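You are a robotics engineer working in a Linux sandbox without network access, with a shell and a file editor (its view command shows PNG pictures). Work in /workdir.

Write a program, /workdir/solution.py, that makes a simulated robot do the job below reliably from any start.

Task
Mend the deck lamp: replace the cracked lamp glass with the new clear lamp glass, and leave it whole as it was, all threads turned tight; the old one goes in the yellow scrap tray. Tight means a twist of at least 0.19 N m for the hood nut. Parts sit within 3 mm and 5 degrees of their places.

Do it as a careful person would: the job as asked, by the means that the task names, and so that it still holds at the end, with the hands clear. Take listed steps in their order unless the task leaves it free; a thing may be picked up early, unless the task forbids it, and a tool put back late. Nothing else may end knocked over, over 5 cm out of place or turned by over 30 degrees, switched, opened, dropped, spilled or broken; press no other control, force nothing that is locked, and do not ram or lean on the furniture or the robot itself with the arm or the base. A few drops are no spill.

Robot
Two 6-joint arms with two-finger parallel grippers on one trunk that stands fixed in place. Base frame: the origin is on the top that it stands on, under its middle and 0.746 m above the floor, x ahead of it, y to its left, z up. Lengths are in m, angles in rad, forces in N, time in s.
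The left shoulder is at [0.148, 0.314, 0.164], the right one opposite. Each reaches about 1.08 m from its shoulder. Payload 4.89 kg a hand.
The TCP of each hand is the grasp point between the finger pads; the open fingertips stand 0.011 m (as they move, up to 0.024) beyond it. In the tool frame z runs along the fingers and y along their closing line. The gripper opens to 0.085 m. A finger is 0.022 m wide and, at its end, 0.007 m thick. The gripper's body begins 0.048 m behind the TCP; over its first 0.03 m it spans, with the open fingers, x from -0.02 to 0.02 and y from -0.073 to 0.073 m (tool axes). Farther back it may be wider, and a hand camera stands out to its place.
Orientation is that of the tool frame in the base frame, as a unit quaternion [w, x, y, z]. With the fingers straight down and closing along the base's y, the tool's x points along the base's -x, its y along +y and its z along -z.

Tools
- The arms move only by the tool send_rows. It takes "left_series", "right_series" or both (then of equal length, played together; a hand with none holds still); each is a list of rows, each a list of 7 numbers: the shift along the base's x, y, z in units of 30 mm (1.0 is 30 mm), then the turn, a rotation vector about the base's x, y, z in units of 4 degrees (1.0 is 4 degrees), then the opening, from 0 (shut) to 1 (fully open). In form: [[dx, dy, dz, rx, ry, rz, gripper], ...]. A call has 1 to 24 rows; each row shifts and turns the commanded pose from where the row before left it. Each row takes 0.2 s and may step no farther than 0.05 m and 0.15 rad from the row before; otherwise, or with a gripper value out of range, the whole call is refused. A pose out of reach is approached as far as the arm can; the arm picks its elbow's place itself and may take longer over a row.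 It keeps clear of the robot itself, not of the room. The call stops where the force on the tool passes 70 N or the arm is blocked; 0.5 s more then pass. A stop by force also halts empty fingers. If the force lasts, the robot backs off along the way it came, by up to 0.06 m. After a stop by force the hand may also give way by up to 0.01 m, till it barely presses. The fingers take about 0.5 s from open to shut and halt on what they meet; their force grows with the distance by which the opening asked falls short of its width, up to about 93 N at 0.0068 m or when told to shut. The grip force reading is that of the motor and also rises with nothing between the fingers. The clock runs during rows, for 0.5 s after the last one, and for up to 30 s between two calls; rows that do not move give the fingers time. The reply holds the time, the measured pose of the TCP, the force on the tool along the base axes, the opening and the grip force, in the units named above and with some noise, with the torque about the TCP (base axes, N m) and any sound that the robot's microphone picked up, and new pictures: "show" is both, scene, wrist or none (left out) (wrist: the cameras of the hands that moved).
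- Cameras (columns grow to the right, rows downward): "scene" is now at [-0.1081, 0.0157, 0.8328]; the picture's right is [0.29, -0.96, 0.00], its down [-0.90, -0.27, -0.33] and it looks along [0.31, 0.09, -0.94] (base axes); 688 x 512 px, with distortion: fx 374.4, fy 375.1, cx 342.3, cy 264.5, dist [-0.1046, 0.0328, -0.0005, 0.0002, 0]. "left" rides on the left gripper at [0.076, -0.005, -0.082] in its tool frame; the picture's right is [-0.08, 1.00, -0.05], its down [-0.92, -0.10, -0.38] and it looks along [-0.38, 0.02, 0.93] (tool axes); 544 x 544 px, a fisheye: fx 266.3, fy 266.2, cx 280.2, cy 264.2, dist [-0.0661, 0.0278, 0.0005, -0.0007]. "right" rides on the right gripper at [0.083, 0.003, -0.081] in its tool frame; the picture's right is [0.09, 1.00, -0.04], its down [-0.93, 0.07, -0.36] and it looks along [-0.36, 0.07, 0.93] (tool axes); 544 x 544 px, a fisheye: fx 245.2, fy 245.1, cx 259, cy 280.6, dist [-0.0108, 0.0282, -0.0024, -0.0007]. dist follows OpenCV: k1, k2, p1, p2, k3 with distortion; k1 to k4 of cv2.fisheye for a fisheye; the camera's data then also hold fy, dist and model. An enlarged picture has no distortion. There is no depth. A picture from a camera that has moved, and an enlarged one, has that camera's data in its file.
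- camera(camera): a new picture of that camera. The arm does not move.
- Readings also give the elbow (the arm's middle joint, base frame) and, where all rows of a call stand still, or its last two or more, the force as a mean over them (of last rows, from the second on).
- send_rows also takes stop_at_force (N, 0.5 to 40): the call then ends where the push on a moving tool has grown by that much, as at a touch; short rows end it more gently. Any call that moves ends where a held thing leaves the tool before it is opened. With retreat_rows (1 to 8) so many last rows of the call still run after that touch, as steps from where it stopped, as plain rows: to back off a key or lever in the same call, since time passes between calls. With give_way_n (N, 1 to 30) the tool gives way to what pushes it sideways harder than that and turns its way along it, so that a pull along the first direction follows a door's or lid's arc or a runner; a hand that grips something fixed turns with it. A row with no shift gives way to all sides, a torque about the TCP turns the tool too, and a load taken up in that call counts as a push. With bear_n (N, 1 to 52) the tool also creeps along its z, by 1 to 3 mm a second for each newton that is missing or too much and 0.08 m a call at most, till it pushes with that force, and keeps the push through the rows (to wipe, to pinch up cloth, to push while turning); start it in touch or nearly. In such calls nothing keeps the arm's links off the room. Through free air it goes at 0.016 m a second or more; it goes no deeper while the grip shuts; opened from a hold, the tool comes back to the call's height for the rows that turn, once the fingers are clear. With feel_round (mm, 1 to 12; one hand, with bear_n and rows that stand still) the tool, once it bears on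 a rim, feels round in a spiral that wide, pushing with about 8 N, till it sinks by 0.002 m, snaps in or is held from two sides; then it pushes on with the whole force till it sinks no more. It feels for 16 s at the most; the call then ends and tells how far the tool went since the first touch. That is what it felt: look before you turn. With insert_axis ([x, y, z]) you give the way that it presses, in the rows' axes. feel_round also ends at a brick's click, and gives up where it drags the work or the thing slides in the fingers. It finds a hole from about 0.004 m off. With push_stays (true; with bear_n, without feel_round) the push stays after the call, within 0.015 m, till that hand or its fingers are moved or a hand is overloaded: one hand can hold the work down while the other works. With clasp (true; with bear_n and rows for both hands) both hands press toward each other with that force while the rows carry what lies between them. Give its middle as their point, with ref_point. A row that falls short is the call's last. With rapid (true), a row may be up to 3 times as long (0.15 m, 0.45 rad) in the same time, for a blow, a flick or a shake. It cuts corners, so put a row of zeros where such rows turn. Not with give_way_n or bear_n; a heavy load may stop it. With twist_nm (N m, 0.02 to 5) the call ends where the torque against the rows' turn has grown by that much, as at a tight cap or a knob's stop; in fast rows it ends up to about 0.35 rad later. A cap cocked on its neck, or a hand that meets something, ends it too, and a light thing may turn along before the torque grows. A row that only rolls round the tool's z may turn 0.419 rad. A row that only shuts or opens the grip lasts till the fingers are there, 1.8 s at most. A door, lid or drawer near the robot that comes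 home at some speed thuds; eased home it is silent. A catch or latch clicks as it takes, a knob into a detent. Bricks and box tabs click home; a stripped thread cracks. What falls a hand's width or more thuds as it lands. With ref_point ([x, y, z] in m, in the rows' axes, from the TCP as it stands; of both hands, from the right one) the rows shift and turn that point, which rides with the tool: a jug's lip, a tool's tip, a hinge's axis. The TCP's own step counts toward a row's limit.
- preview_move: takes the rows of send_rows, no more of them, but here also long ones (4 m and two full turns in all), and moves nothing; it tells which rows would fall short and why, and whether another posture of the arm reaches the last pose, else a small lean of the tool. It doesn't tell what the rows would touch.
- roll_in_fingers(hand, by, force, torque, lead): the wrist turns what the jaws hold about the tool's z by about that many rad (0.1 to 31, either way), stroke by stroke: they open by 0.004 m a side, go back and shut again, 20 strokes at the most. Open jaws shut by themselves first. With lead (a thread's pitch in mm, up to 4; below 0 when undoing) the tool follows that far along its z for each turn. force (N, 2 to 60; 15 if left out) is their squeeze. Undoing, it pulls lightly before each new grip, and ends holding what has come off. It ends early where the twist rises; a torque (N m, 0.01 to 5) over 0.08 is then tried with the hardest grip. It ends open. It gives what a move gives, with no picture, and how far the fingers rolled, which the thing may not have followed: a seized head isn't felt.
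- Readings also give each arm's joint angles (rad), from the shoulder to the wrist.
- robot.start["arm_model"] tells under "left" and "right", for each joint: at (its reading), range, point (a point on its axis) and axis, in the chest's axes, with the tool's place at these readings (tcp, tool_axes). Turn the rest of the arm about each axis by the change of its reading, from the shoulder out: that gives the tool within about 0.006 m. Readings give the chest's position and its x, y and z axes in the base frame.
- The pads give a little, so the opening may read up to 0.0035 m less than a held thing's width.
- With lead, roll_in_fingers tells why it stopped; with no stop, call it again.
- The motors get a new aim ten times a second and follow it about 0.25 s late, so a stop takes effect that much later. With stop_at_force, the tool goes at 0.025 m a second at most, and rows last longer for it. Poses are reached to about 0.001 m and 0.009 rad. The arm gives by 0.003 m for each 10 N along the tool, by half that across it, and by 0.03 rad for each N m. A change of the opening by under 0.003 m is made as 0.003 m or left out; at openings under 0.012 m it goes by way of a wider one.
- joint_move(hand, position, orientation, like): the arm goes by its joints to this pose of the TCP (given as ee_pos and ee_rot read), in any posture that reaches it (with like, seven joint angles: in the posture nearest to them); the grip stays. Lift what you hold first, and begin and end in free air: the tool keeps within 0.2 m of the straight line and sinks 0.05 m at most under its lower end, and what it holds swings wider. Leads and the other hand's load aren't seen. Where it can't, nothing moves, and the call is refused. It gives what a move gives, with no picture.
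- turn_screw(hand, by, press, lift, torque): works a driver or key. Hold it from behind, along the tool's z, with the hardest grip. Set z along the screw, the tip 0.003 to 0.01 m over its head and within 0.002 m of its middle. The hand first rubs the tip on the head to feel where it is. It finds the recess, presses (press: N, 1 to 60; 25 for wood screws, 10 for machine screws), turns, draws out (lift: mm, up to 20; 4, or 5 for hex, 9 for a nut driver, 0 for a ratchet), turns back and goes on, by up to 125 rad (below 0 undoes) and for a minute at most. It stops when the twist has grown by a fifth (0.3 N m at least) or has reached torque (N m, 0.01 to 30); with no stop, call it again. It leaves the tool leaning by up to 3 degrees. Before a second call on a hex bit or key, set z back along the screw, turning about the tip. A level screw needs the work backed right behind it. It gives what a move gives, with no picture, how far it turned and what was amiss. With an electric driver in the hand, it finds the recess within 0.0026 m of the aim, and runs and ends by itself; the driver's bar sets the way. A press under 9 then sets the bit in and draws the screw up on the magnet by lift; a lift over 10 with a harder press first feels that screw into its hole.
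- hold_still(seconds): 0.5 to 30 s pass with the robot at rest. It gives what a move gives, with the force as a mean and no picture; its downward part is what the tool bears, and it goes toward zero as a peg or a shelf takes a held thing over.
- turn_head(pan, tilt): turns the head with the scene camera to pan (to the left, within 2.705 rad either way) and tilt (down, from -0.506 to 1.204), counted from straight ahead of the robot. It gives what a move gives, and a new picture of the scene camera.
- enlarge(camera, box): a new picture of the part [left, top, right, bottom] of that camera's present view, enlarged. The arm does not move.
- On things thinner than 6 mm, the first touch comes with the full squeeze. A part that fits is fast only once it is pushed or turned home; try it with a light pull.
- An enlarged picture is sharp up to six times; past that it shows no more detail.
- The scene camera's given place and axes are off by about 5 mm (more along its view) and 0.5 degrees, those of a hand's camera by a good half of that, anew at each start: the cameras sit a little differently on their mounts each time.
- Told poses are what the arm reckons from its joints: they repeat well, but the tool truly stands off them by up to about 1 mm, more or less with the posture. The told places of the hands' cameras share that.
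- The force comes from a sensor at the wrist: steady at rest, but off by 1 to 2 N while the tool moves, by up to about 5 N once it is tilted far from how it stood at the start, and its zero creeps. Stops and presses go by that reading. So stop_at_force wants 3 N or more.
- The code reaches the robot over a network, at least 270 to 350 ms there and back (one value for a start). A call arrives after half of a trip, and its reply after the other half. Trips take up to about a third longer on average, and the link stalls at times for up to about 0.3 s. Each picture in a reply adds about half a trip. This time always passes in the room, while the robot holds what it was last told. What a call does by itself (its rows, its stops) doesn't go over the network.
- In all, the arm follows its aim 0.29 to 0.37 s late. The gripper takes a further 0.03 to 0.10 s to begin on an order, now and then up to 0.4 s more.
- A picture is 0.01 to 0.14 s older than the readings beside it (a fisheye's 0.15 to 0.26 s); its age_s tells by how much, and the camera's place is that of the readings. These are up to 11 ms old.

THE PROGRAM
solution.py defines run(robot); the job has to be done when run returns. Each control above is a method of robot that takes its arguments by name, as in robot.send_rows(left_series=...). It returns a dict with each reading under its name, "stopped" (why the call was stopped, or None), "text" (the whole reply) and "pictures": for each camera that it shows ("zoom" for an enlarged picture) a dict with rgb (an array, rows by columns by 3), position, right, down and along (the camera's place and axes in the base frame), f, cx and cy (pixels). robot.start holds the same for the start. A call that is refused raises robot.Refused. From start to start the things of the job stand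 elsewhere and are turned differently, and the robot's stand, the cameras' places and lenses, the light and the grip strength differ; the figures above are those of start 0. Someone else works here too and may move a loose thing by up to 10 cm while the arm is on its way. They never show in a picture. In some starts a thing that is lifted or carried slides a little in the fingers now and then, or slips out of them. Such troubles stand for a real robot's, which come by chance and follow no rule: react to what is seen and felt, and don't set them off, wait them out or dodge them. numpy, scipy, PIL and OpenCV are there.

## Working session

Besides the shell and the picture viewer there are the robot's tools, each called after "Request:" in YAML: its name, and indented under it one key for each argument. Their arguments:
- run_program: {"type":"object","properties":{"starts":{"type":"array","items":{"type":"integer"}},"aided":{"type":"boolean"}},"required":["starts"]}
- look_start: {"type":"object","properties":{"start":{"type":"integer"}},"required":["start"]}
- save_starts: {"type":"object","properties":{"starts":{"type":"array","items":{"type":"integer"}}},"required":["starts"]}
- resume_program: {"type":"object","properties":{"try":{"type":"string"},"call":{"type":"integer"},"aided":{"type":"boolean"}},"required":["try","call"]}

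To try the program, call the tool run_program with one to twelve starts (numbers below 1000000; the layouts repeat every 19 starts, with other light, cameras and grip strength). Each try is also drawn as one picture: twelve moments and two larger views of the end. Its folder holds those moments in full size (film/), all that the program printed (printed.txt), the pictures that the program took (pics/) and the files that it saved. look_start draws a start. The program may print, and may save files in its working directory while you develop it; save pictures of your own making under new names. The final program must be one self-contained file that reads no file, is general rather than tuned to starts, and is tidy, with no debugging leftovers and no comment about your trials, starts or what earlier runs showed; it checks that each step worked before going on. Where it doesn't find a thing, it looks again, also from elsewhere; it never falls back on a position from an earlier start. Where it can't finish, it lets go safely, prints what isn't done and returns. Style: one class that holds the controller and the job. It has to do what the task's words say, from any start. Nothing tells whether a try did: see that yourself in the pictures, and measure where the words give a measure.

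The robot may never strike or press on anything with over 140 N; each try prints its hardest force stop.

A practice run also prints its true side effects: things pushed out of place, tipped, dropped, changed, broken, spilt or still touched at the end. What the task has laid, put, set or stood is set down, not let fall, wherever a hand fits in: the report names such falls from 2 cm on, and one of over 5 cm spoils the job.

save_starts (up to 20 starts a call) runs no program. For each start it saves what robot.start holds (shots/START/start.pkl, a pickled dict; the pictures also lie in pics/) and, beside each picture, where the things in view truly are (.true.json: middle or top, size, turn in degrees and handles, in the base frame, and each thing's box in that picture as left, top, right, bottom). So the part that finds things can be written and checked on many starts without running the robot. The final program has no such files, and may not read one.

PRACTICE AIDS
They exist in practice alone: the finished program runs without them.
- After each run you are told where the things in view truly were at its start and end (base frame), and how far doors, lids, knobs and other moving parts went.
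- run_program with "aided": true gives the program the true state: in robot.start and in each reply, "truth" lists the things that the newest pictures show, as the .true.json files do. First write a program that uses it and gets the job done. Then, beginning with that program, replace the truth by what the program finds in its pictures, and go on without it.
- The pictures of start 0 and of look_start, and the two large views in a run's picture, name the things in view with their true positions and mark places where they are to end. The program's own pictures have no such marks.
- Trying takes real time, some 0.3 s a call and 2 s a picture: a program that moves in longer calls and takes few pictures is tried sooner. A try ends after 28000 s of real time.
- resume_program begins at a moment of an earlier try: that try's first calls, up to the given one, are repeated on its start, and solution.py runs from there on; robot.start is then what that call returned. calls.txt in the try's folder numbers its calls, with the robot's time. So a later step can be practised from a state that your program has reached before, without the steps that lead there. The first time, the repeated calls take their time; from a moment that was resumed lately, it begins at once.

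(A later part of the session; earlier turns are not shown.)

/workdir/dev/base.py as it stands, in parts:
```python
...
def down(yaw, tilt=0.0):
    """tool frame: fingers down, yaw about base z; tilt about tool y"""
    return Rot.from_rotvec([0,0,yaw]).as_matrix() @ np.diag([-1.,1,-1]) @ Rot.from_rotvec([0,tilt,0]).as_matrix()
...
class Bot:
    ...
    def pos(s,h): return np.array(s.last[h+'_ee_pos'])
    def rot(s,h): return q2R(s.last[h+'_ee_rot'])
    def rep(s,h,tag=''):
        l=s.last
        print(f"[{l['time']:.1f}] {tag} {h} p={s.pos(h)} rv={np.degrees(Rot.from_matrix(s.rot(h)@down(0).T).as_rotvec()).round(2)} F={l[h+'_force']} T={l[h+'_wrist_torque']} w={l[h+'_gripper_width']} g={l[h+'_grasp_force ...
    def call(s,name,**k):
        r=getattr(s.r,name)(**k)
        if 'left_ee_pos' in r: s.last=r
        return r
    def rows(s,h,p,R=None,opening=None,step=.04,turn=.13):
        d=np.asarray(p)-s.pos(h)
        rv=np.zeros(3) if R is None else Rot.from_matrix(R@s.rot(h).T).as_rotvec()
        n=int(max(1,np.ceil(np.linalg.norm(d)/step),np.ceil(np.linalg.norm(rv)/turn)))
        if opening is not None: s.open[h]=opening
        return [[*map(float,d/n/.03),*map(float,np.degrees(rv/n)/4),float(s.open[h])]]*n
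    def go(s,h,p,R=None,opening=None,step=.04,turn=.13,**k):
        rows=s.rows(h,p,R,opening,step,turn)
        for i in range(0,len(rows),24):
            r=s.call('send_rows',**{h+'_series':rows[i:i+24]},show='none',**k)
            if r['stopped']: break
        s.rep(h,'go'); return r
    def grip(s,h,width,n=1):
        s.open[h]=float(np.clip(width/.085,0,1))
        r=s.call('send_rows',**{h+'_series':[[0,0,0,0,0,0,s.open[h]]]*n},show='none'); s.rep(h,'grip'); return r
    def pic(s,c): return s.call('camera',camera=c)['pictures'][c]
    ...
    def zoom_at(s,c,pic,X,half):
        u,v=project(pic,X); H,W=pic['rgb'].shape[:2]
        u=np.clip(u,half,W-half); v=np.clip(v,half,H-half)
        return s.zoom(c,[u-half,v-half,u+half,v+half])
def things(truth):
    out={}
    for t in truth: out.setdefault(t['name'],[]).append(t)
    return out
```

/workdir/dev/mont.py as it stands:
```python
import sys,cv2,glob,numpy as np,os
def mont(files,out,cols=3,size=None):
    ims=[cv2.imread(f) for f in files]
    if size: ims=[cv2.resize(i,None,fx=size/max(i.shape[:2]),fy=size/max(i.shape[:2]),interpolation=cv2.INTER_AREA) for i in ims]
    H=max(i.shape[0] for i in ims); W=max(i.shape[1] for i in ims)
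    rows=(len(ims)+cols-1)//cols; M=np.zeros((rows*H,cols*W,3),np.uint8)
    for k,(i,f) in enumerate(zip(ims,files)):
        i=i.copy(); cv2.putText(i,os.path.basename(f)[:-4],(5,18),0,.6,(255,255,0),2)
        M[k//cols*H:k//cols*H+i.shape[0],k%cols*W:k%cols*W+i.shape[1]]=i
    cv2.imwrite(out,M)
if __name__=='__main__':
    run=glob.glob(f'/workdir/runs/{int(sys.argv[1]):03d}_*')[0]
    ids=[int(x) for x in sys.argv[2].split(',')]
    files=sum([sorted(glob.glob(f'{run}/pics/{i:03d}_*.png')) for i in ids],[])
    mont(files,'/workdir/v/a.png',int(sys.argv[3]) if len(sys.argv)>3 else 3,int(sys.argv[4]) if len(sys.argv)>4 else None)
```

View /workdir/v/a.png

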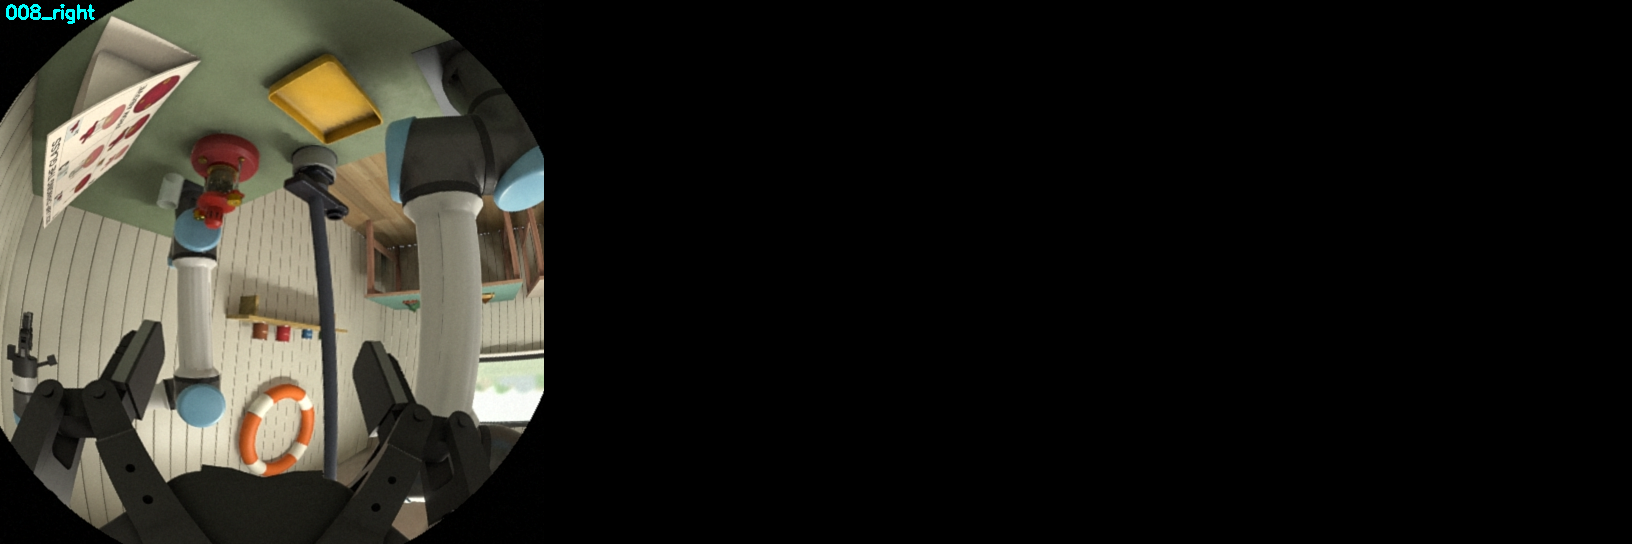

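```bash
cd /workdir; python3 dev/mont.py 4 12,13,14,16,17,18,19,21,23; cp v/a.png v/b.png;  python3 dev/mont.py 4 24,25,26,30,31,32
```

```text
(no output)
```

View /workdir/v/b.png

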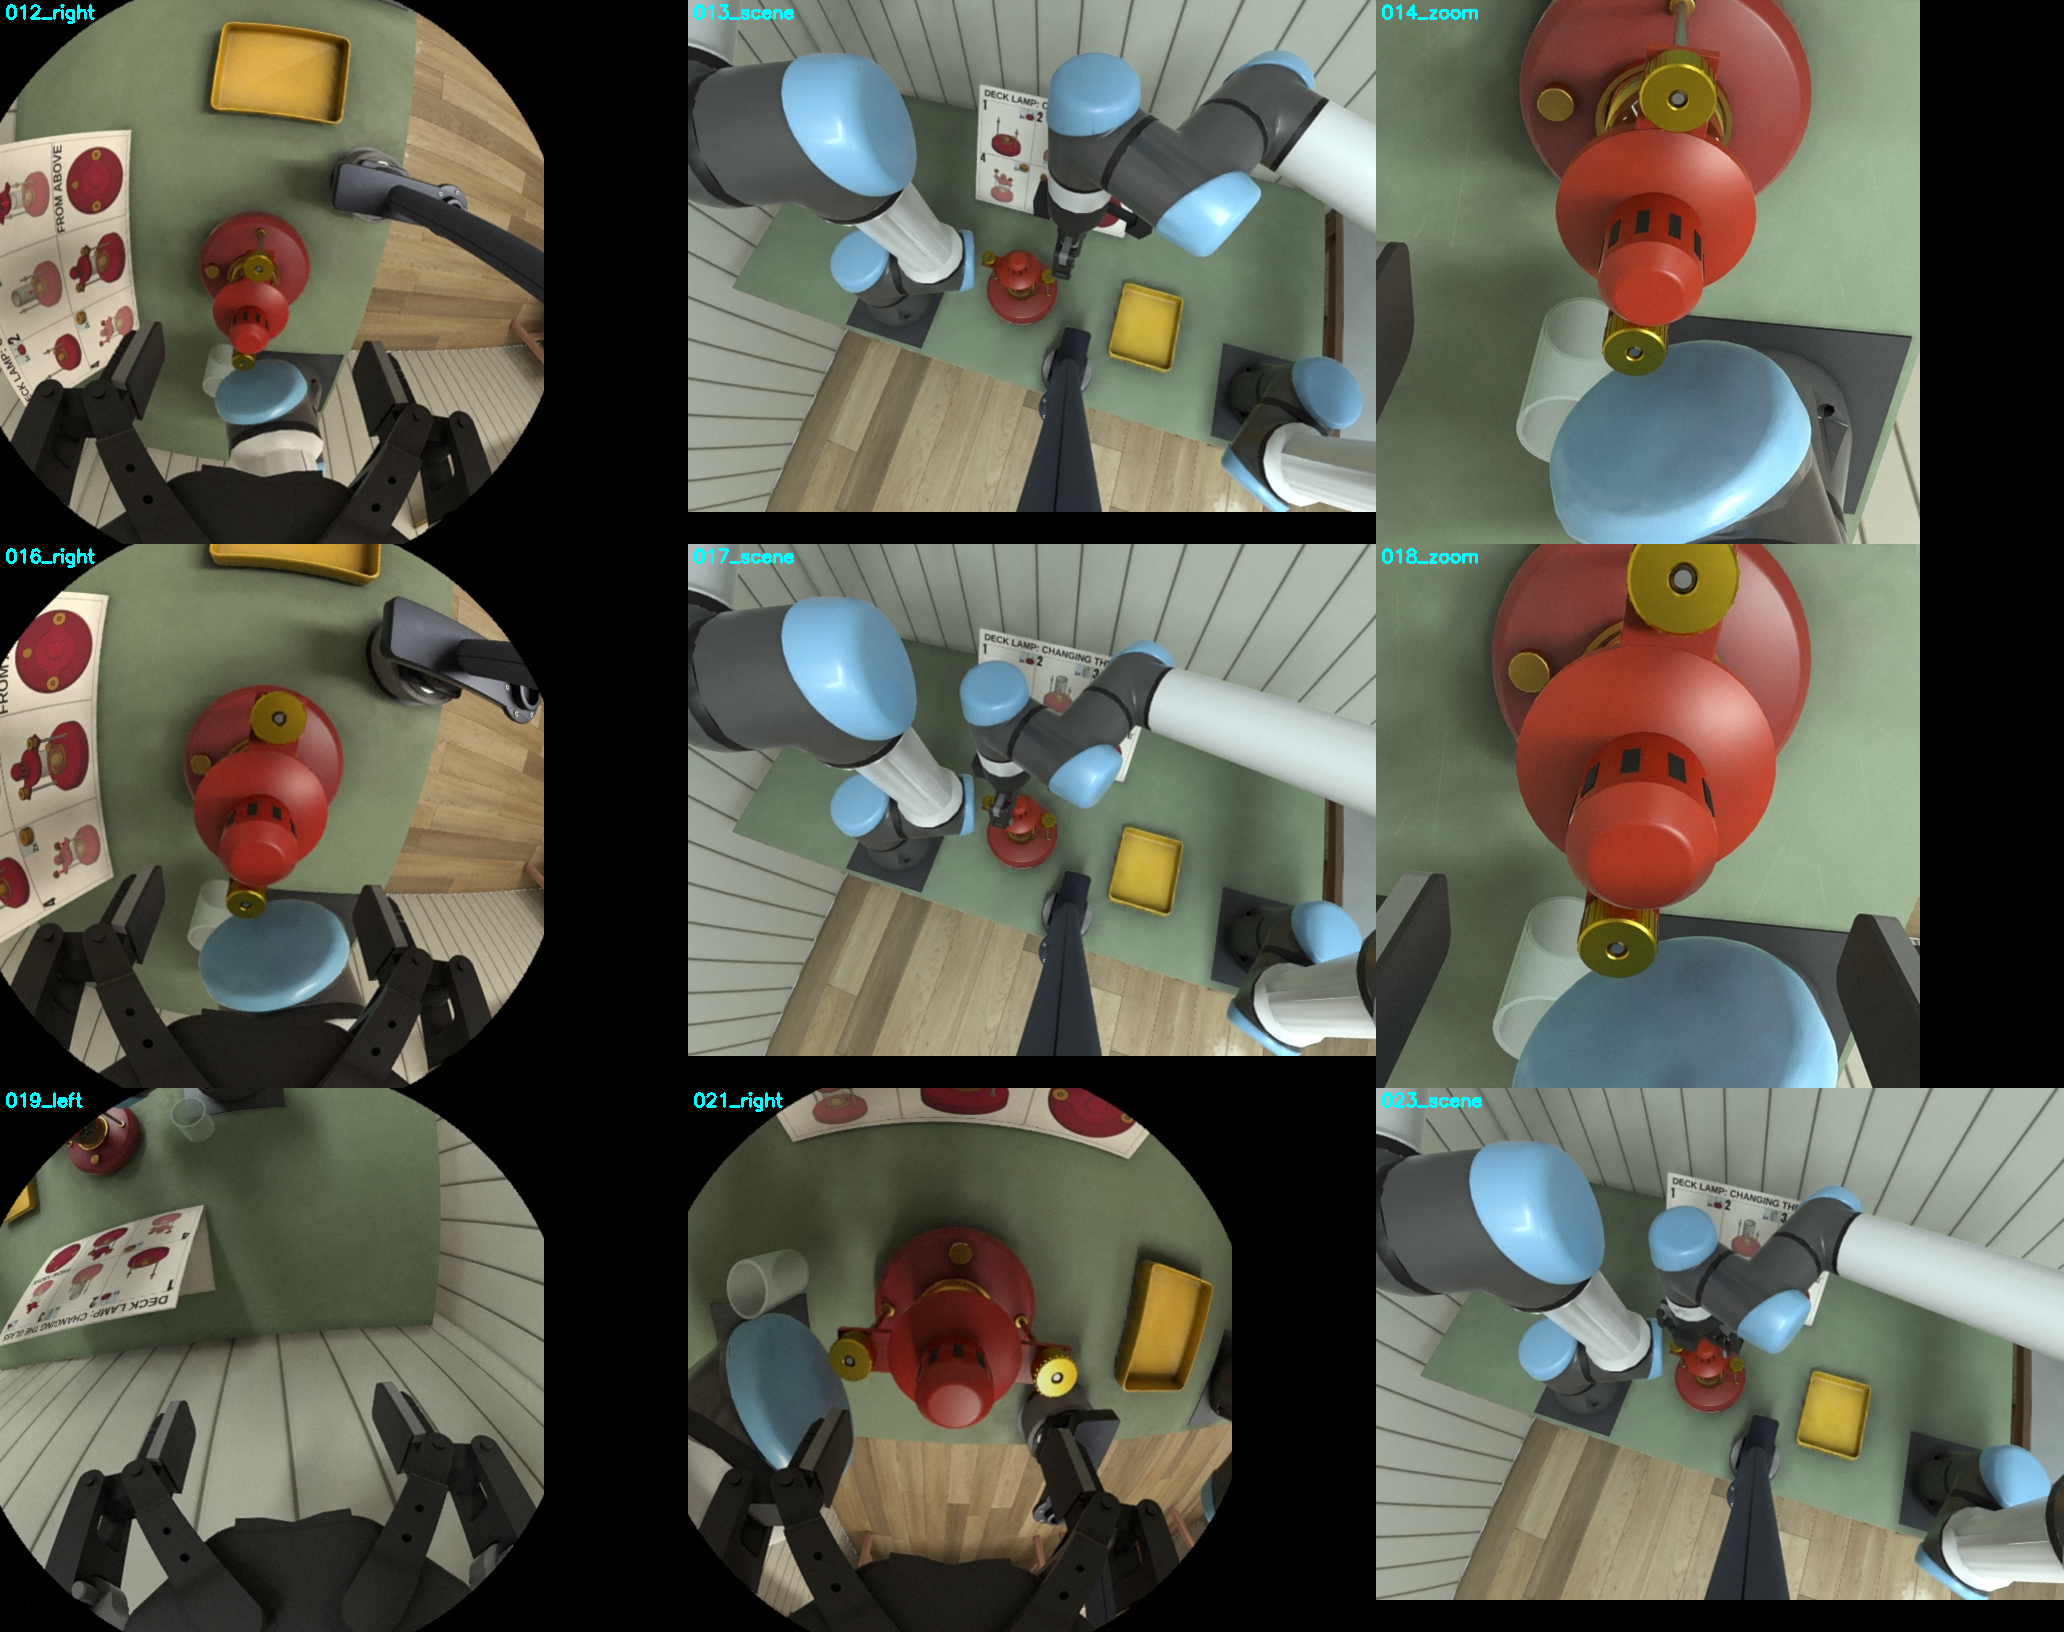

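View /workdir/v/a.png

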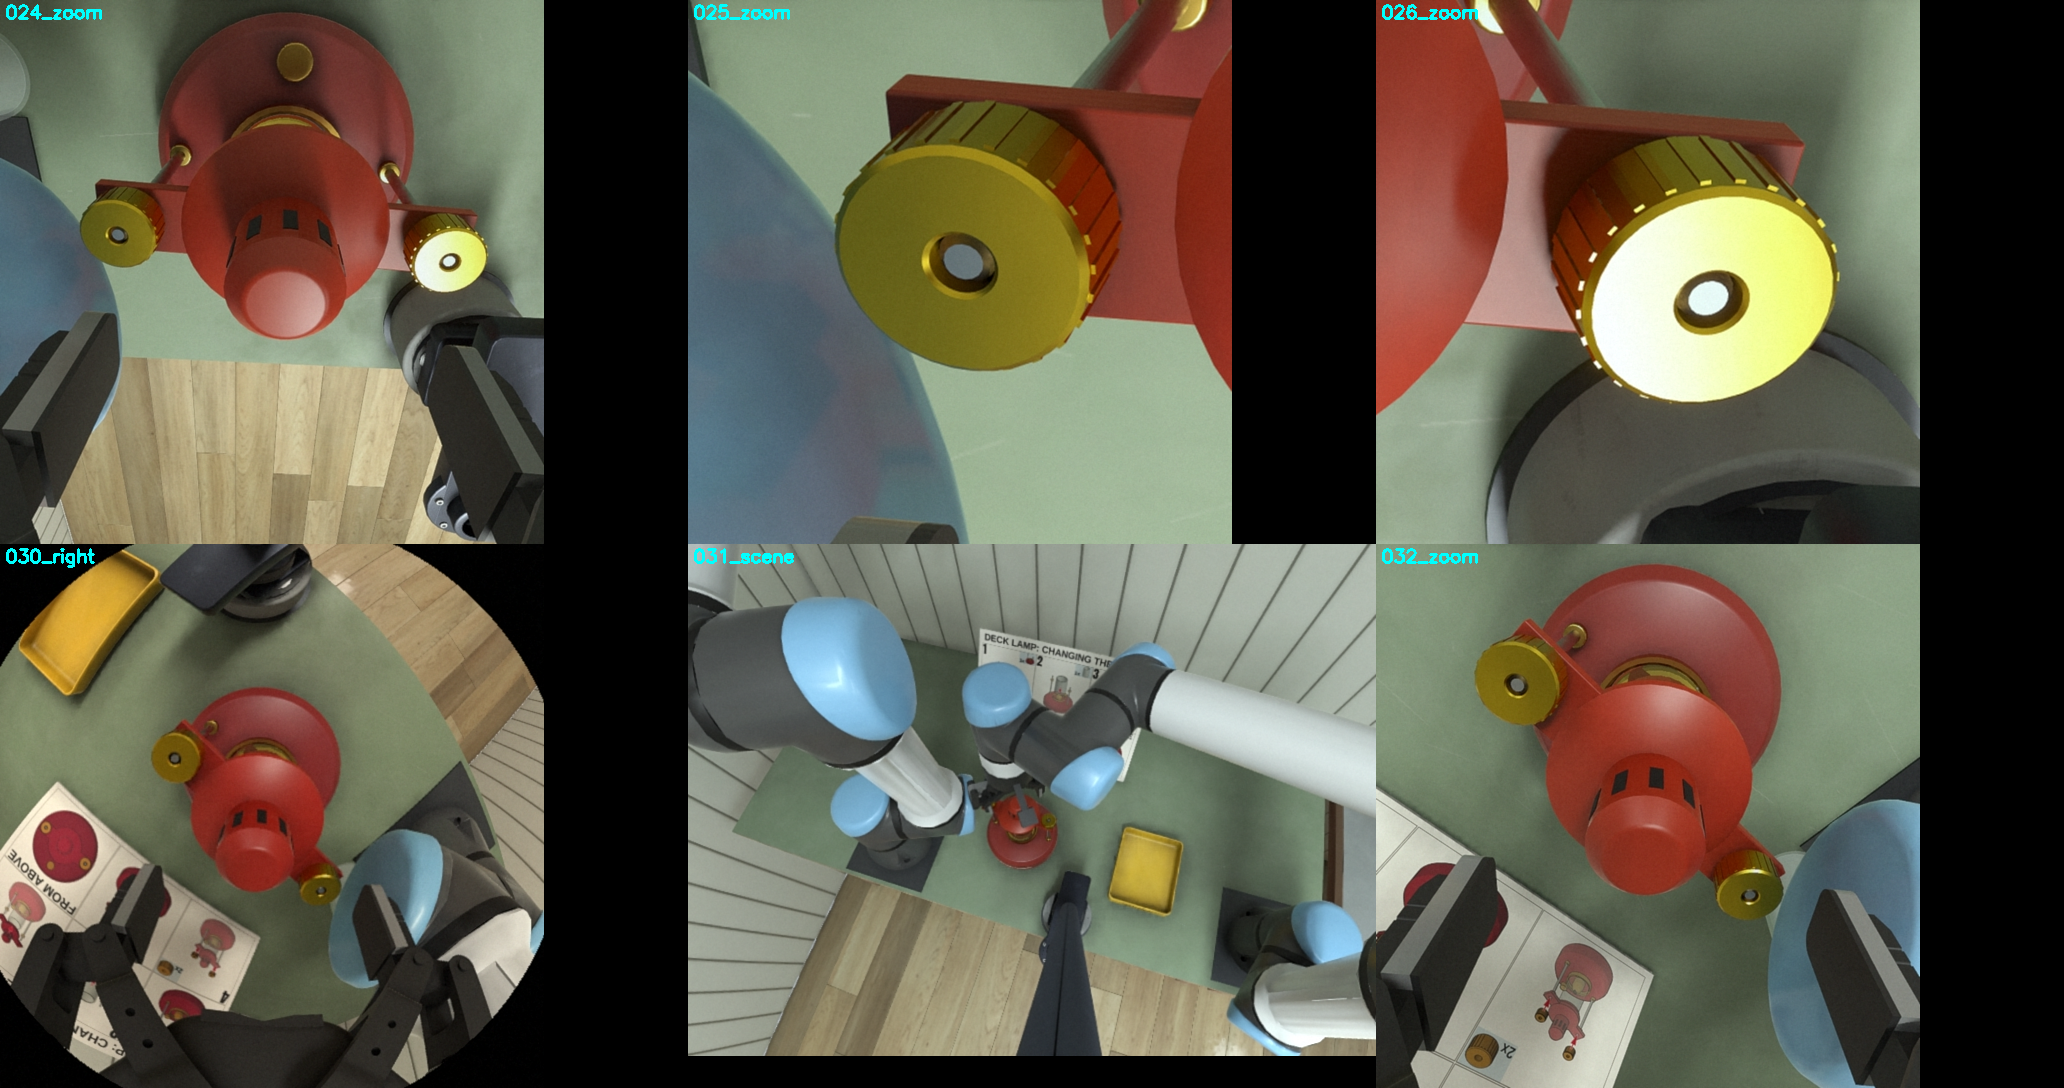

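```bash
cd /workdir/dev; cat >> base.py <<'EOF'

def ext(w): return 0.011+np.sqrt(.0575**2-(w/2-.0055)**2)-.044
BASE={'left':np.array([.06,.42]),'right':np.array([.06,-.42])}
def path(b,h,poses,step=.04,turn=.13,**k):
    p,R=b.pos(h),b.rot(h); rows=[]
    for P,Q in poses:
        d=np.asarray(P)-p; rv=Rot.from_matrix(Q@R.T).as_rotvec()
        n=int(max(1,np.ceil(np.linalg.norm(d)/step),np.ceil(np.linalg.norm(rv)/turn)))
        rows+=[[*map(float,d/n/.03),*map(float,np.degrees(rv/n)/4),float(b.open[h])]]*n
        p,R=np.asarray(P),Q
    for i in range(0,len(rows),24):
        r=b.call('send_rows',**{h+'_series':rows[i:i+24]},show='none',**k)
        extra(r)
        if r['stopped']: break
    b.rep(h,'path')
KNOWN=('time','left_','right_','chest','head pan','left joints allow','right joints allow')
def extra(r):
    for l in r['text'].split('\n'):
        if not l.startswith(KNOWN): print('   >>',l)
def left_pose(head,rho,z):
    c,s=np.cos(head),np.sin(head)
    return np.array([.06+rho*c+.134*s,.42+rho*s-.134*c,z])
def park_left(b,end):
    h0=-b.last['left_joint angles'][0]; p=b.pos('left')
    rho0=(p[:2]-BASE['left'])@[np.cos(h0),np.sin(h0)]
    poses=[(left_pose(h0,rho0,max(p[2],.42)),down(0)),(left_pose(h0,.25,.59),down(0))]
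    for a in np.linspace(h0,end,int(abs(end-h0)/.12)+2)[1:]: poses.append((left_pose(a,.25,.59),down(a-h0)))
    path(b,'left',poses)
EOF
cat > e2.py <<'EOF'
def run(robot):
    b=Bot(robot); T=things(robot.start['truth'])
    L=np.array(T['lamp hood'][0]['centre'])
    p=b.pos('right'); path(b,'right',[([p[0],p[1],.4],down(0)),([.4,-.2,.4],down(0))])
    park_left(b,np.radians(-135))
    b.pic('scene'); b.pic('left')
    b.call('turn_head',pan=1.4,tilt=.4); b.call('turn_head',pan=-1.4,tilt=.4); b.call('turn_head',pan=0,tilt=.4); b.call('turn_head',pan=.3,tilt=1.2)
    n=min(T['hood nut'],key=lambda t:t['centre'][1]); c=np.array(n['centre']); z0=n['foot_top_z'][0]; D=n['size'][0]
    path(b,'right',[([c[0],c[1],.4],down(np.radians(90)))])
    b.go('right',[c[0],c[1],.23],down(np.radians(90)),opening=(D+.014)/.085)
    p=b.pic('right'); b.zoom_at('right',p,c,45)
    zt=z0+.003+ext(D)
    b.go('right',[c[0],c[1],zt+.01],down(np.radians(90)))
    b.go('right',[c[0],c[1],zt],down(np.radians(90)),stop_at_force=5)
    p=b.pic('right'); b.zoom_at('right',p,c,60)
    for i in range(8):
        r=b.call('roll_in_fingers',hand='right',by=-3.14,force=30,lead=-1.0); extra(r); b.rep('right','roll')
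        if i==0: print(r['text']); print(r.keys())
        p=b.pic('right'); z=b.zoom_at('right',p,c,60)
        for t in b.call('camera',camera='scene')['truth']:
            if 'nut' in t['name'] or 'hood' in t['name']: print('      ',t['name'],t['centre'],t['yaw'],t['tilt'])
        if b.last['right_grasp_force']>5: break
EOF
cat base.py e2.py > ../solution.py
```

```text
(no output)
```

Request:
run_program:
  starts: [4]
  aided: true

```text
start 4: the program ran to its end; ended at 236 s after 49 calls; force stops 0; side effects: none; picture: runs/005_start4/film.png
truly, at the start (base frame, m): clear lamp glass middle [0.187, 0.347, 0.041], turned -91.0 degrees; lamp hood middle [0.145, 0.147, 0.159], turned -91.0 degrees; hood nut middle [0.146, 0.209, 0.148], turned -91.0 degrees; hood nut middle [0.145, 0.085, 0.148], turned -91.0 degrees; cracked lamp glass middle [0.145, 0.147, 0.091], turned -91.0 degrees; yellow scrap tray top [0.142, -0.143, 0.003], turned -91.0 degrees; leaflet middle [0.444, 0.144, 0.122], turned -91.0 degrees
truly, at the end (base frame, m): clear lamp glass middle [0.187, 0.347, 0.041], turned -91.0 degrees; lamp hood middle [0.127, 0.147, 0.159], turned -75.0 degrees; hood nut middle [0.111, 0.207, 0.148], turned -75.0 degrees; hood nut middle [0.143, 0.087, 0.153], turned -88.0 degrees; cracked lamp glass middle [0.127, 0.148, 0.091], turned -75.0 degrees; yellow scrap tray top [0.142, -0.143, 0.003], turned -91.0 degrees; deck lamp middle [0.127, 0.147, 0.076], turned -75.0 degrees; scrap tray middle [0.142, -0.143, 0.014], turned -91.0 degrees; leaflet middle [0.444, 0.144, 0.122], turned -91.0 degrees
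0.1444 0.0858 0.1692] rv=[ 0.51  0.38 89.35] F=[0.1, 0.0, 0.1] T=[0.0, 0.02, 0.01] w=0.0417 g=0.1 q=[1.136, 0.105, 0.0, 1.929, 2.03, 1.56, -0.422] stop=None
       lamp hood [0.129, 0.146, 0.159] -76.0 0
       hood nut [0.114, 0.207, 0.148] -76.0 0
       hood nut [0.144, 0.085, 0.149] -91.0 0
   >> fingers rolled: -3.142
   >> strokes: 3
[107.3] roll right p=[0.1445 0.0857 0.1697] rv=[ 0.13  0.64 89.67] F=[0.5, -0.3, 0.3] T=[0.04, 0.06, 0.0] w=0.0417 g=0.2 q=[1.138, 0.106, 0.0, 1.923, 2.021, 1.566, -0.428] stop=None
       lamp hood [0.129, 0.146, 0.159] -76.0 0
       hood nut [0.114, 0.206, 0.148] -76.0 0
       hood nut [0.144, 0.085, 0.15] 90.0 0
   >> fingers rolled: -3.142
   >> strokes: 3
[132.2] roll right p=[0.1444 0.0845 0.1703] rv=[ 0.25  1.27 89.83] F=[0.2, 0.1, 0.8] T=[-0.01, 0.01, -0.01] w=0.0417 g=0.0 q=[1.134, 0.108, 0.0, 1.918, 2.007, 1.56, -0.435] stop=None
       lamp hood [0.129, 0.145, 0.159] -76.0 0
       hood nut [0.114, 0.206, 0.148] -76.0 0
       hood nut [0.144, 0.085, 0.15] -90.0 0
   >> fingers rolled: -3.142
   >> strokes: 3
[157.1] roll right p=[0.1437 0.0848 0.1711] rv=[-0.13  1.91 89.99] F=[0.3, 0.2, 0.3] T=[-0.02, 0.02, 0.0] w=0.0417 g=0.1 q=[1.138, 0.112, 0.0, 1.909, 1.991, 1.564, -0.433] stop=None
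       lamp hood [0.128, 0.144, 0.159] -76.0 0
       hood nut [0.113, 0.205, 0.148] -76.0 0
       hood nut [0.143, 0.084, 0.151] 91.0 0
   >> fingers rolled: -3.142
   >> strokes: 3
[182.3] roll right p=[0.1431 0.0848 0.1716] rv=[-0.76  1.91 89.99] F=[0.4, 0.1, 0.6] T=[-0.01, 0.04, 0.01] w=0.0417 g=0.0 q=[1.143, 0.113, 0.0, 1.904, 1.984, 1.573, -0.426] stop=None
       lamp hood [0.127, 0.146, 0.159] -76.0 0
       hood nut [0.112, 0.206, 0.148] -76.0 0
       hood nut [0.143, 0.085, 0.151] -89.0 0
   >> fingers rolled: -3.142
   >> strokes: 3
[207.6] roll right p=[0.1428 0.0857 0.1723] rv=[-2.16  1.27 90.15] F=[-0.2, 0.5, 0.7] T=[-0.07, -0.04, -0.01] w=0.0417 g=0.1 q=[1.155, 0.117, 0.0, 1.899, 1.986, 1.595, -0.417] stop=None
       lamp hood [0.127, 0.145, 0.159] -75.0 0
       hood nut [0.111, 0.206, 0.148] -75.0 0
       hood nut [0.143, 0.085, 0.152] 92.0 0
   >> fingers rolled: -3.142
   >> strokes: 3
[234.3] roll right p=[0.1422 0.0858 0.173 ] rv=[-2.67  0.25 90.31] F=[0.5, 0.2, 0.1] T=[-0.01, 0.06, -0.02] w=0.042 g=0.1 q=[1.164, 0.113, 0.0, 1.904, 1.998, 1.609, -0.412] stop=None
       lamp hood [0.127, 0.147, 0.159] -75.0 0
       hood nut [0.111, 0.207, 0.148] -75.0 0
       hood nut [0.143, 0.087, 0.153] -88.0 0
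```

```bash
cd /workdir; head -60 runs/005_start4/printed.txt; ls runs/005_start4/pics/*.png | xargs -n1 basename | tr '\n' ' '; cat runs/005_start4/calls.txt | head -30
```

```text
[2.6] path right p=[ 0.3997 -0.2003  0.3996] rv=[ 0.23 -0.11 -0.11] F=[0.5, 0.3, -0.1] T=[-0.05, 0.08, 0.0] w=0.0852 g=0.0 q=[0.234, -0.251, 0.0, 1.655, 1.405, 1.567, 0.236] stop=None
[10.7] path left p=[-0.2117  0.3391  0.5899] rv=[  -0.15   -0.15 -134.46] F=[0.3, 0.0, 0.0] T=[0.0, 0.04, 0.01] w=0.0852 g=0.1 q=[2.361, -0.332, 0.0, 1.157, 0.826, 1.573, 0.016] stop=None
[25.7] path right p=[0.1448 0.085  0.4   ] rv=[-0.38 -0.13 90.16] F=[0.3, -0.3, -0.1] T=[0.05, 0.05, 0.0] w=0.0852 g=0.0 q=[1.143, 0.016, 0.0, 1.419, 1.433, 1.576, -0.431] stop=None
[27.7] go right p=[0.1456 0.0849 0.2303] rv=[ 0.13  0.   90.16] F=[0.9, -0.4, 0.4] T=[0.07, 0.13, 0.01] w=0.0423 g=0.1 q=[1.136, 0.045, 0.0, 1.827, 1.874, 1.569, -0.436] stop=None
[30.2] go right p=[0.1446 0.0849 0.1779] rv=[ 0.13  0.   90.16] F=[-0.1, 0.1, -0.2] T=[0.0, -0.02, 0.0] w=0.0423 g=0.2 q=[1.14, 0.093, 0.0, 1.92, 2.014, 1.569, -0.433] stop=None
[31.7] go right p=[0.1446 0.0849 0.1674] rv=[ 0.13 -0.13 89.6 ] F=[-0.1, 0.1, -0.4] T=[-0.02, -0.01, 0.0] w=0.0423 g=0.0 q=[1.14, 0.103, 0.0, 1.937, 2.042, 1.569, -0.426] stop=None
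   >> fingers rolled: -3.142
   >> strokes: 3
[56.1] roll right p=[0.1446 0.085  0.1684] rv=[ 0.25  0.13 89.51] F=[0.6, 0.0, -0.1] T=[0.01, 0.09, 0.0] w=0.0417 g=0.1 q=[1.138, 0.103, 0.0, 1.934, 2.039, 1.566, -0.422] stop=None
time: 56.1
left_ee_pos: [-0.2116, 0.3388, 0.5899]
left_ee_rot: [-0.001, 0.922, 0.388, 0.0]
left_force: [0.1, -0.2, -0.1]
left_mean force: [0.28, -0.21, 0.05]
left_wrist_torque: [0.02, 0.01, 0.01]
left_gripper_width: 0.0852
left_grasp_force: 0.0
left_joint angles: [2.356, -0.332, 0.0, 1.157, 0.826, 1.569, 0.012]
left_elbow: [0.1531, 0.5233, 0.5659]
right_ee_pos: [0.1446, 0.085, 0.1684]
right_ee_rot: [-0.001, -0.704, 0.71, 0.002]
right_force: [0.6, 0.0, -0.1]
right_mean force: [0.2, -0.1, 0.12]
right_wrist_torque: [0.01, 0.09, 0.0]
right_gripper_width: 0.0417
right_grasp_force: 0.1
right_joint angles: [1.138, 0.103, 0.0, 1.934, 2.039, 1.566, -0.422]
right_elbow: [0.0719, -0.377, 0.5869]
chest position: [-0.0001, -0.0, 0.164]
chest axes: [[1.0, 0.0, 0.0], [0.0, 1.0, 0.0], [0.0, 0.0, 1.0]]
head pan, tilt: [0.302, 1.199]
fingers rolled: -3.142
strokes: 3
dict_keys(['stopped', 'text', 'time', 'left_ee_pos', 'left_ee_rot', 'left_force', 'left_mean force', 'left_wrist_torque', 'left_gripper_width', 'left_grasp_force', 'left_joint angles', 'left_elbow', 'right_ee_pos', 'right_ee_rot', 'right_force', 'right_mean force', 'right_wrist_torque', 'right_gripper_width', 'right_grasp_force', 'right_joint angles', 'right_elbow', 'chest position', 'chest axes', 'head pan, tilt', 'fingers rolled', 'strokes', 'truth', 'pictures'])
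       lamp hood [0.13, 0.147, 0.159] -76.0 0
       hood nut [0.115, 0.208, 0.148] -76.0 0
       hood nut [0.144, 0.087, 0.149] 89.0 0
   >> fingers rolled: -3.142
   >> strokes: 3
[81.1] roll right p=[0.1444 0.0858 0.1692] rv=[ 0.51  0.38 89.35] F=[0.1, 0.0, 0.1] T=[0.0, 0.02, 0.01] w=0.0417 g=0.1 q=[1.136, 0.105, 0.0, 1.929, 2.03, 1.56, -0.422] stop=None
       lamp hood [0.129, 0.146, 0.159] -76.0 0
       hood nut [0.114, 0.207, 0.148] -76.0 0
       hood nut [0.144, 0.085, 0.149] -91.0 0
   >> fingers rolled: -3.142
   >> strokes: 3
[107.3] roll right p=[0.1445 0.0857 0.1697] rv=[ 0.13  0.64 89.67] F=[0.5, -0.3, 0.3] T=[0.04, 0.06, 0.0] w=0.0417 g=0.2 q=[1.138, 0.106, 0.0, 1.923, 2.021, 1.566, -0.428] stop=None
       lamp hood [0.129, 0.146, 0.159] -76.0 0
       hood nut [0.114, 0.206, 0.148] -76.0 0
       hood nut [0.144, 0.085, 0.15] 90.0 0
   >> fingers rolled: -3.142
   >> strokes: 3
[132.2] roll right p=[0.1444 0.0845 0.1703] rv=[ 0.25  1.27 89.83] F=[0.2, 0.1, 0.8] T=[-0.01, 0.01, -0.01] w=0.0417 g=0.0 q=[1.134, 0.108, 0.0, 1.918, 2.007, 1.56, -0.435] stop=None
       lamp hood [0.129, 0.145, 0.159] -76.0 0
       hood nut [0.114, 0.206, 0.148] -76.0 0
       hood nut [0.144, 0.085, 0.15] -90.0 0
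   >> fingers rolled: -3.142
   >> strokes: 3
[157.1] roll right p=[0.1437 0.0848 0.1711] rv=[-0.13  1.91 89.99] F=[0.3, 0.2, 0.3] T=[-0.02, 0.02, 0.0] w=0.0417 g=0.1 q=[1.138, 0.112, 0.0, 1.909, 1.991, 1.564, -0.433] stop=None
       lamp hood [0.128, 0.144, 0.159] -76.0 0
       hood nut [0.113, 0.205, 0.148] -76.0 0
000_left.png 000_right.png 000_scene.png 005_scene.png 006_left.png 007_scene.png 008_scene.png 009_scene.png 010_scene.png 014_right.png 015_zoom.png 018_right.png 019_zoom.png 022_right.png 023_zoom.png 024_scene.png 027_right.png 028_zoom.png 029_scene.png 032_right.png 033_zoom.png 034_scene.png 037_right.png 038_zoom.png 039_scene.png 042_right.png 043_zoom.png 044_scene.png 047_right.png 048_zoom.png 049_scene.png 052_right.png 053_zoom.png 054_scene.png 057_right.png 058_zoom.png 059_scene.png 1 2.6 s send_rows
2 8.5 s send_rows
3 10.7 s send_rows
4 11.0 s camera
5 11.6 s camera
6 13.8 s turn_head
7 17.2 s turn_head
8 19.7 s turn_head
9 21.8 s turn_head
10 25.7 s send_rows
11 27.7 s send_rows
12 28.1 s camera
13 28.6 s enlarge
14 30.2 s send_rows
15 31.7 s send_rows
16 32.1 s camera
17 32.6 s enlarge
18 56.1 s roll_in_fingers
19 56.6 s camera
20 57.1 s enlarge
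21 57.6 s camera
22 81.1 s roll_in_fingers
23 81.5 s camera
24 82.0 s enlarge
25 82.5 s camera
26 107.3 s roll_in_fingers
27 107.7 s camera
28 108.2 s enlarge
29 108.7 s camera
30 132.2 s roll_in_fingers
```

```bash
cd /workdir; python3 dev/mont.py 5 5,6,7,8,9,10,18,19,58
```

```text
(no output)
```

View /workdir/v/a.png

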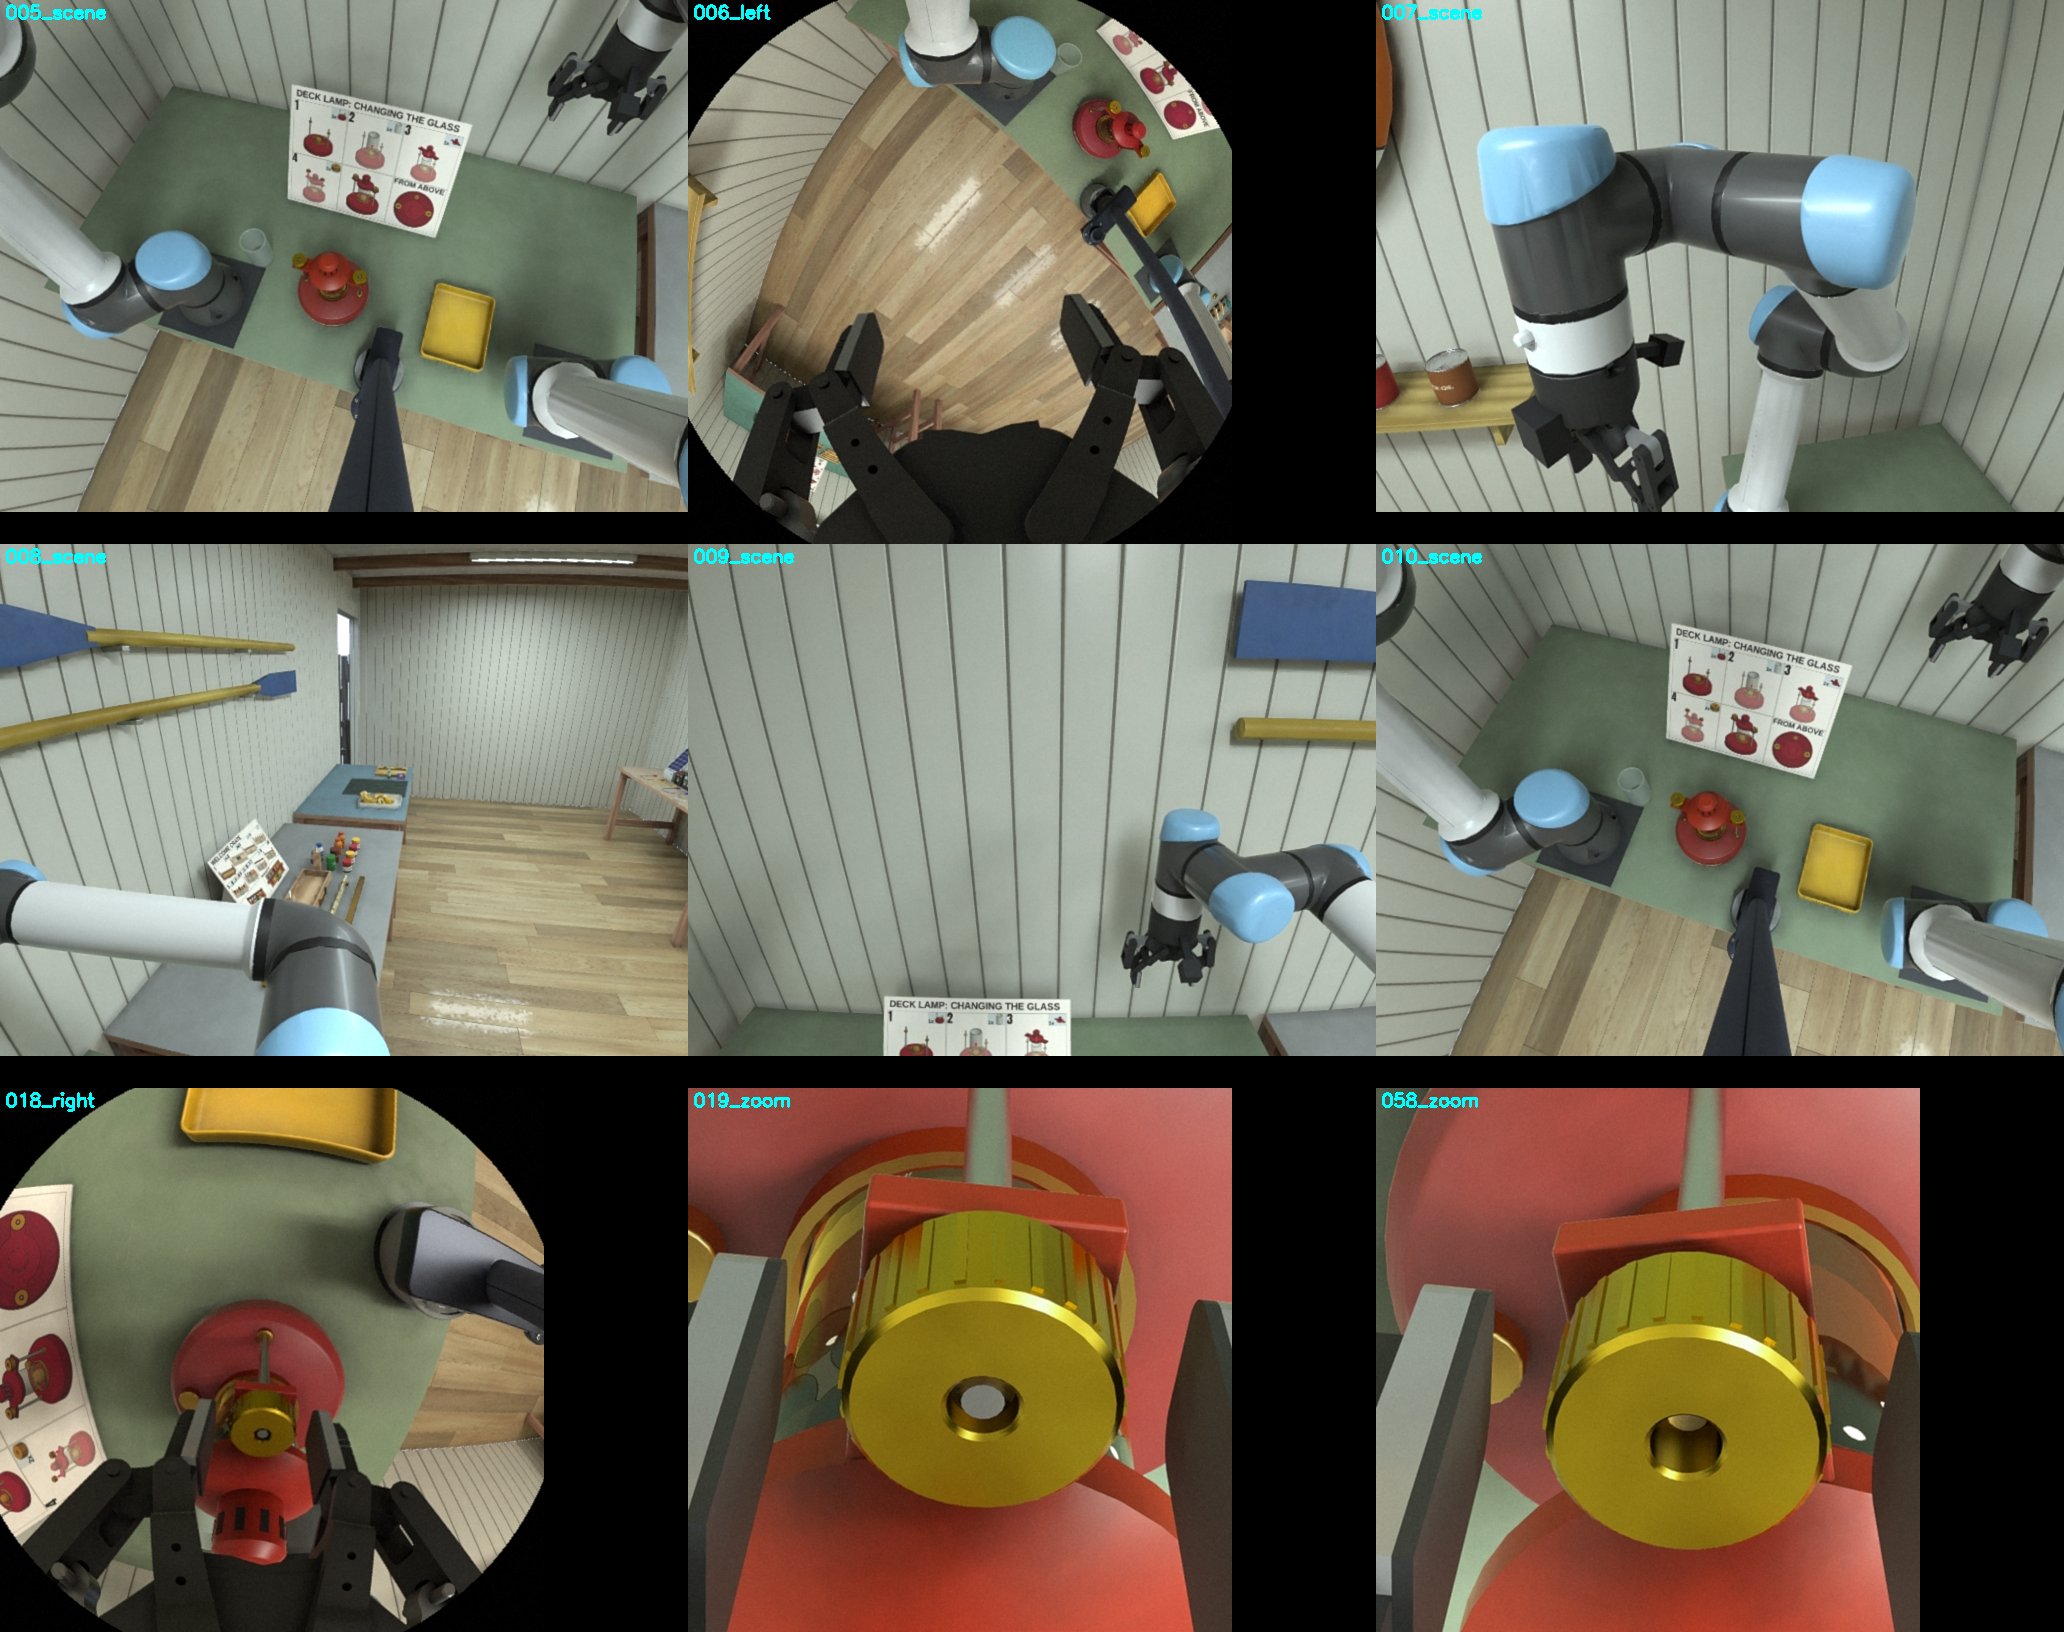

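```bash
cd /workdir/dev; cat >> base.py <<'EOF'
def tru(b,cam='right',names=('nut','hood','glass','deck')):
    out=[]
    for t in b.call('camera',camera=cam)['truth']:
        if any(n in t['name'] for n in names): out.append(f"{t['name']} {t['centre']} y{t['yaw']} t{t['tilt']}")
    print('      '+' | '.join(out))
def turn(b,h,deg,n=1,dz=0,still=0,**k):
    r=b.call('send_rows',**{h+'_series':[[0,0,dz/n/.03,0,0,deg/n/4,b.open[h]]]*n+[[0,0,0,0,0,0,b.open[h]]]*still},show='none',**k); extra(r); b.rep(h,f'turn {deg}'); return r
EOF
cat > e3.py <<'EOF'
def run(robot):
    b=Bot(robot); b.open['right']=.042/.085
    b.rep('right')
    turn(b,'right',-20,2)
    b.grip('right',0.02); tru(b)
    for i in range(14):
        turn(b,'right',3,1)
        if i%2: tru(b)
    turn(b,'right',-20,4); tru(b)
    for i in range(14):
        turn(b,'right',-4,1)
        if i%2: tru(b)
EOF
cat base.py e3.py > ../solution.py
```

```text
(no output)
```

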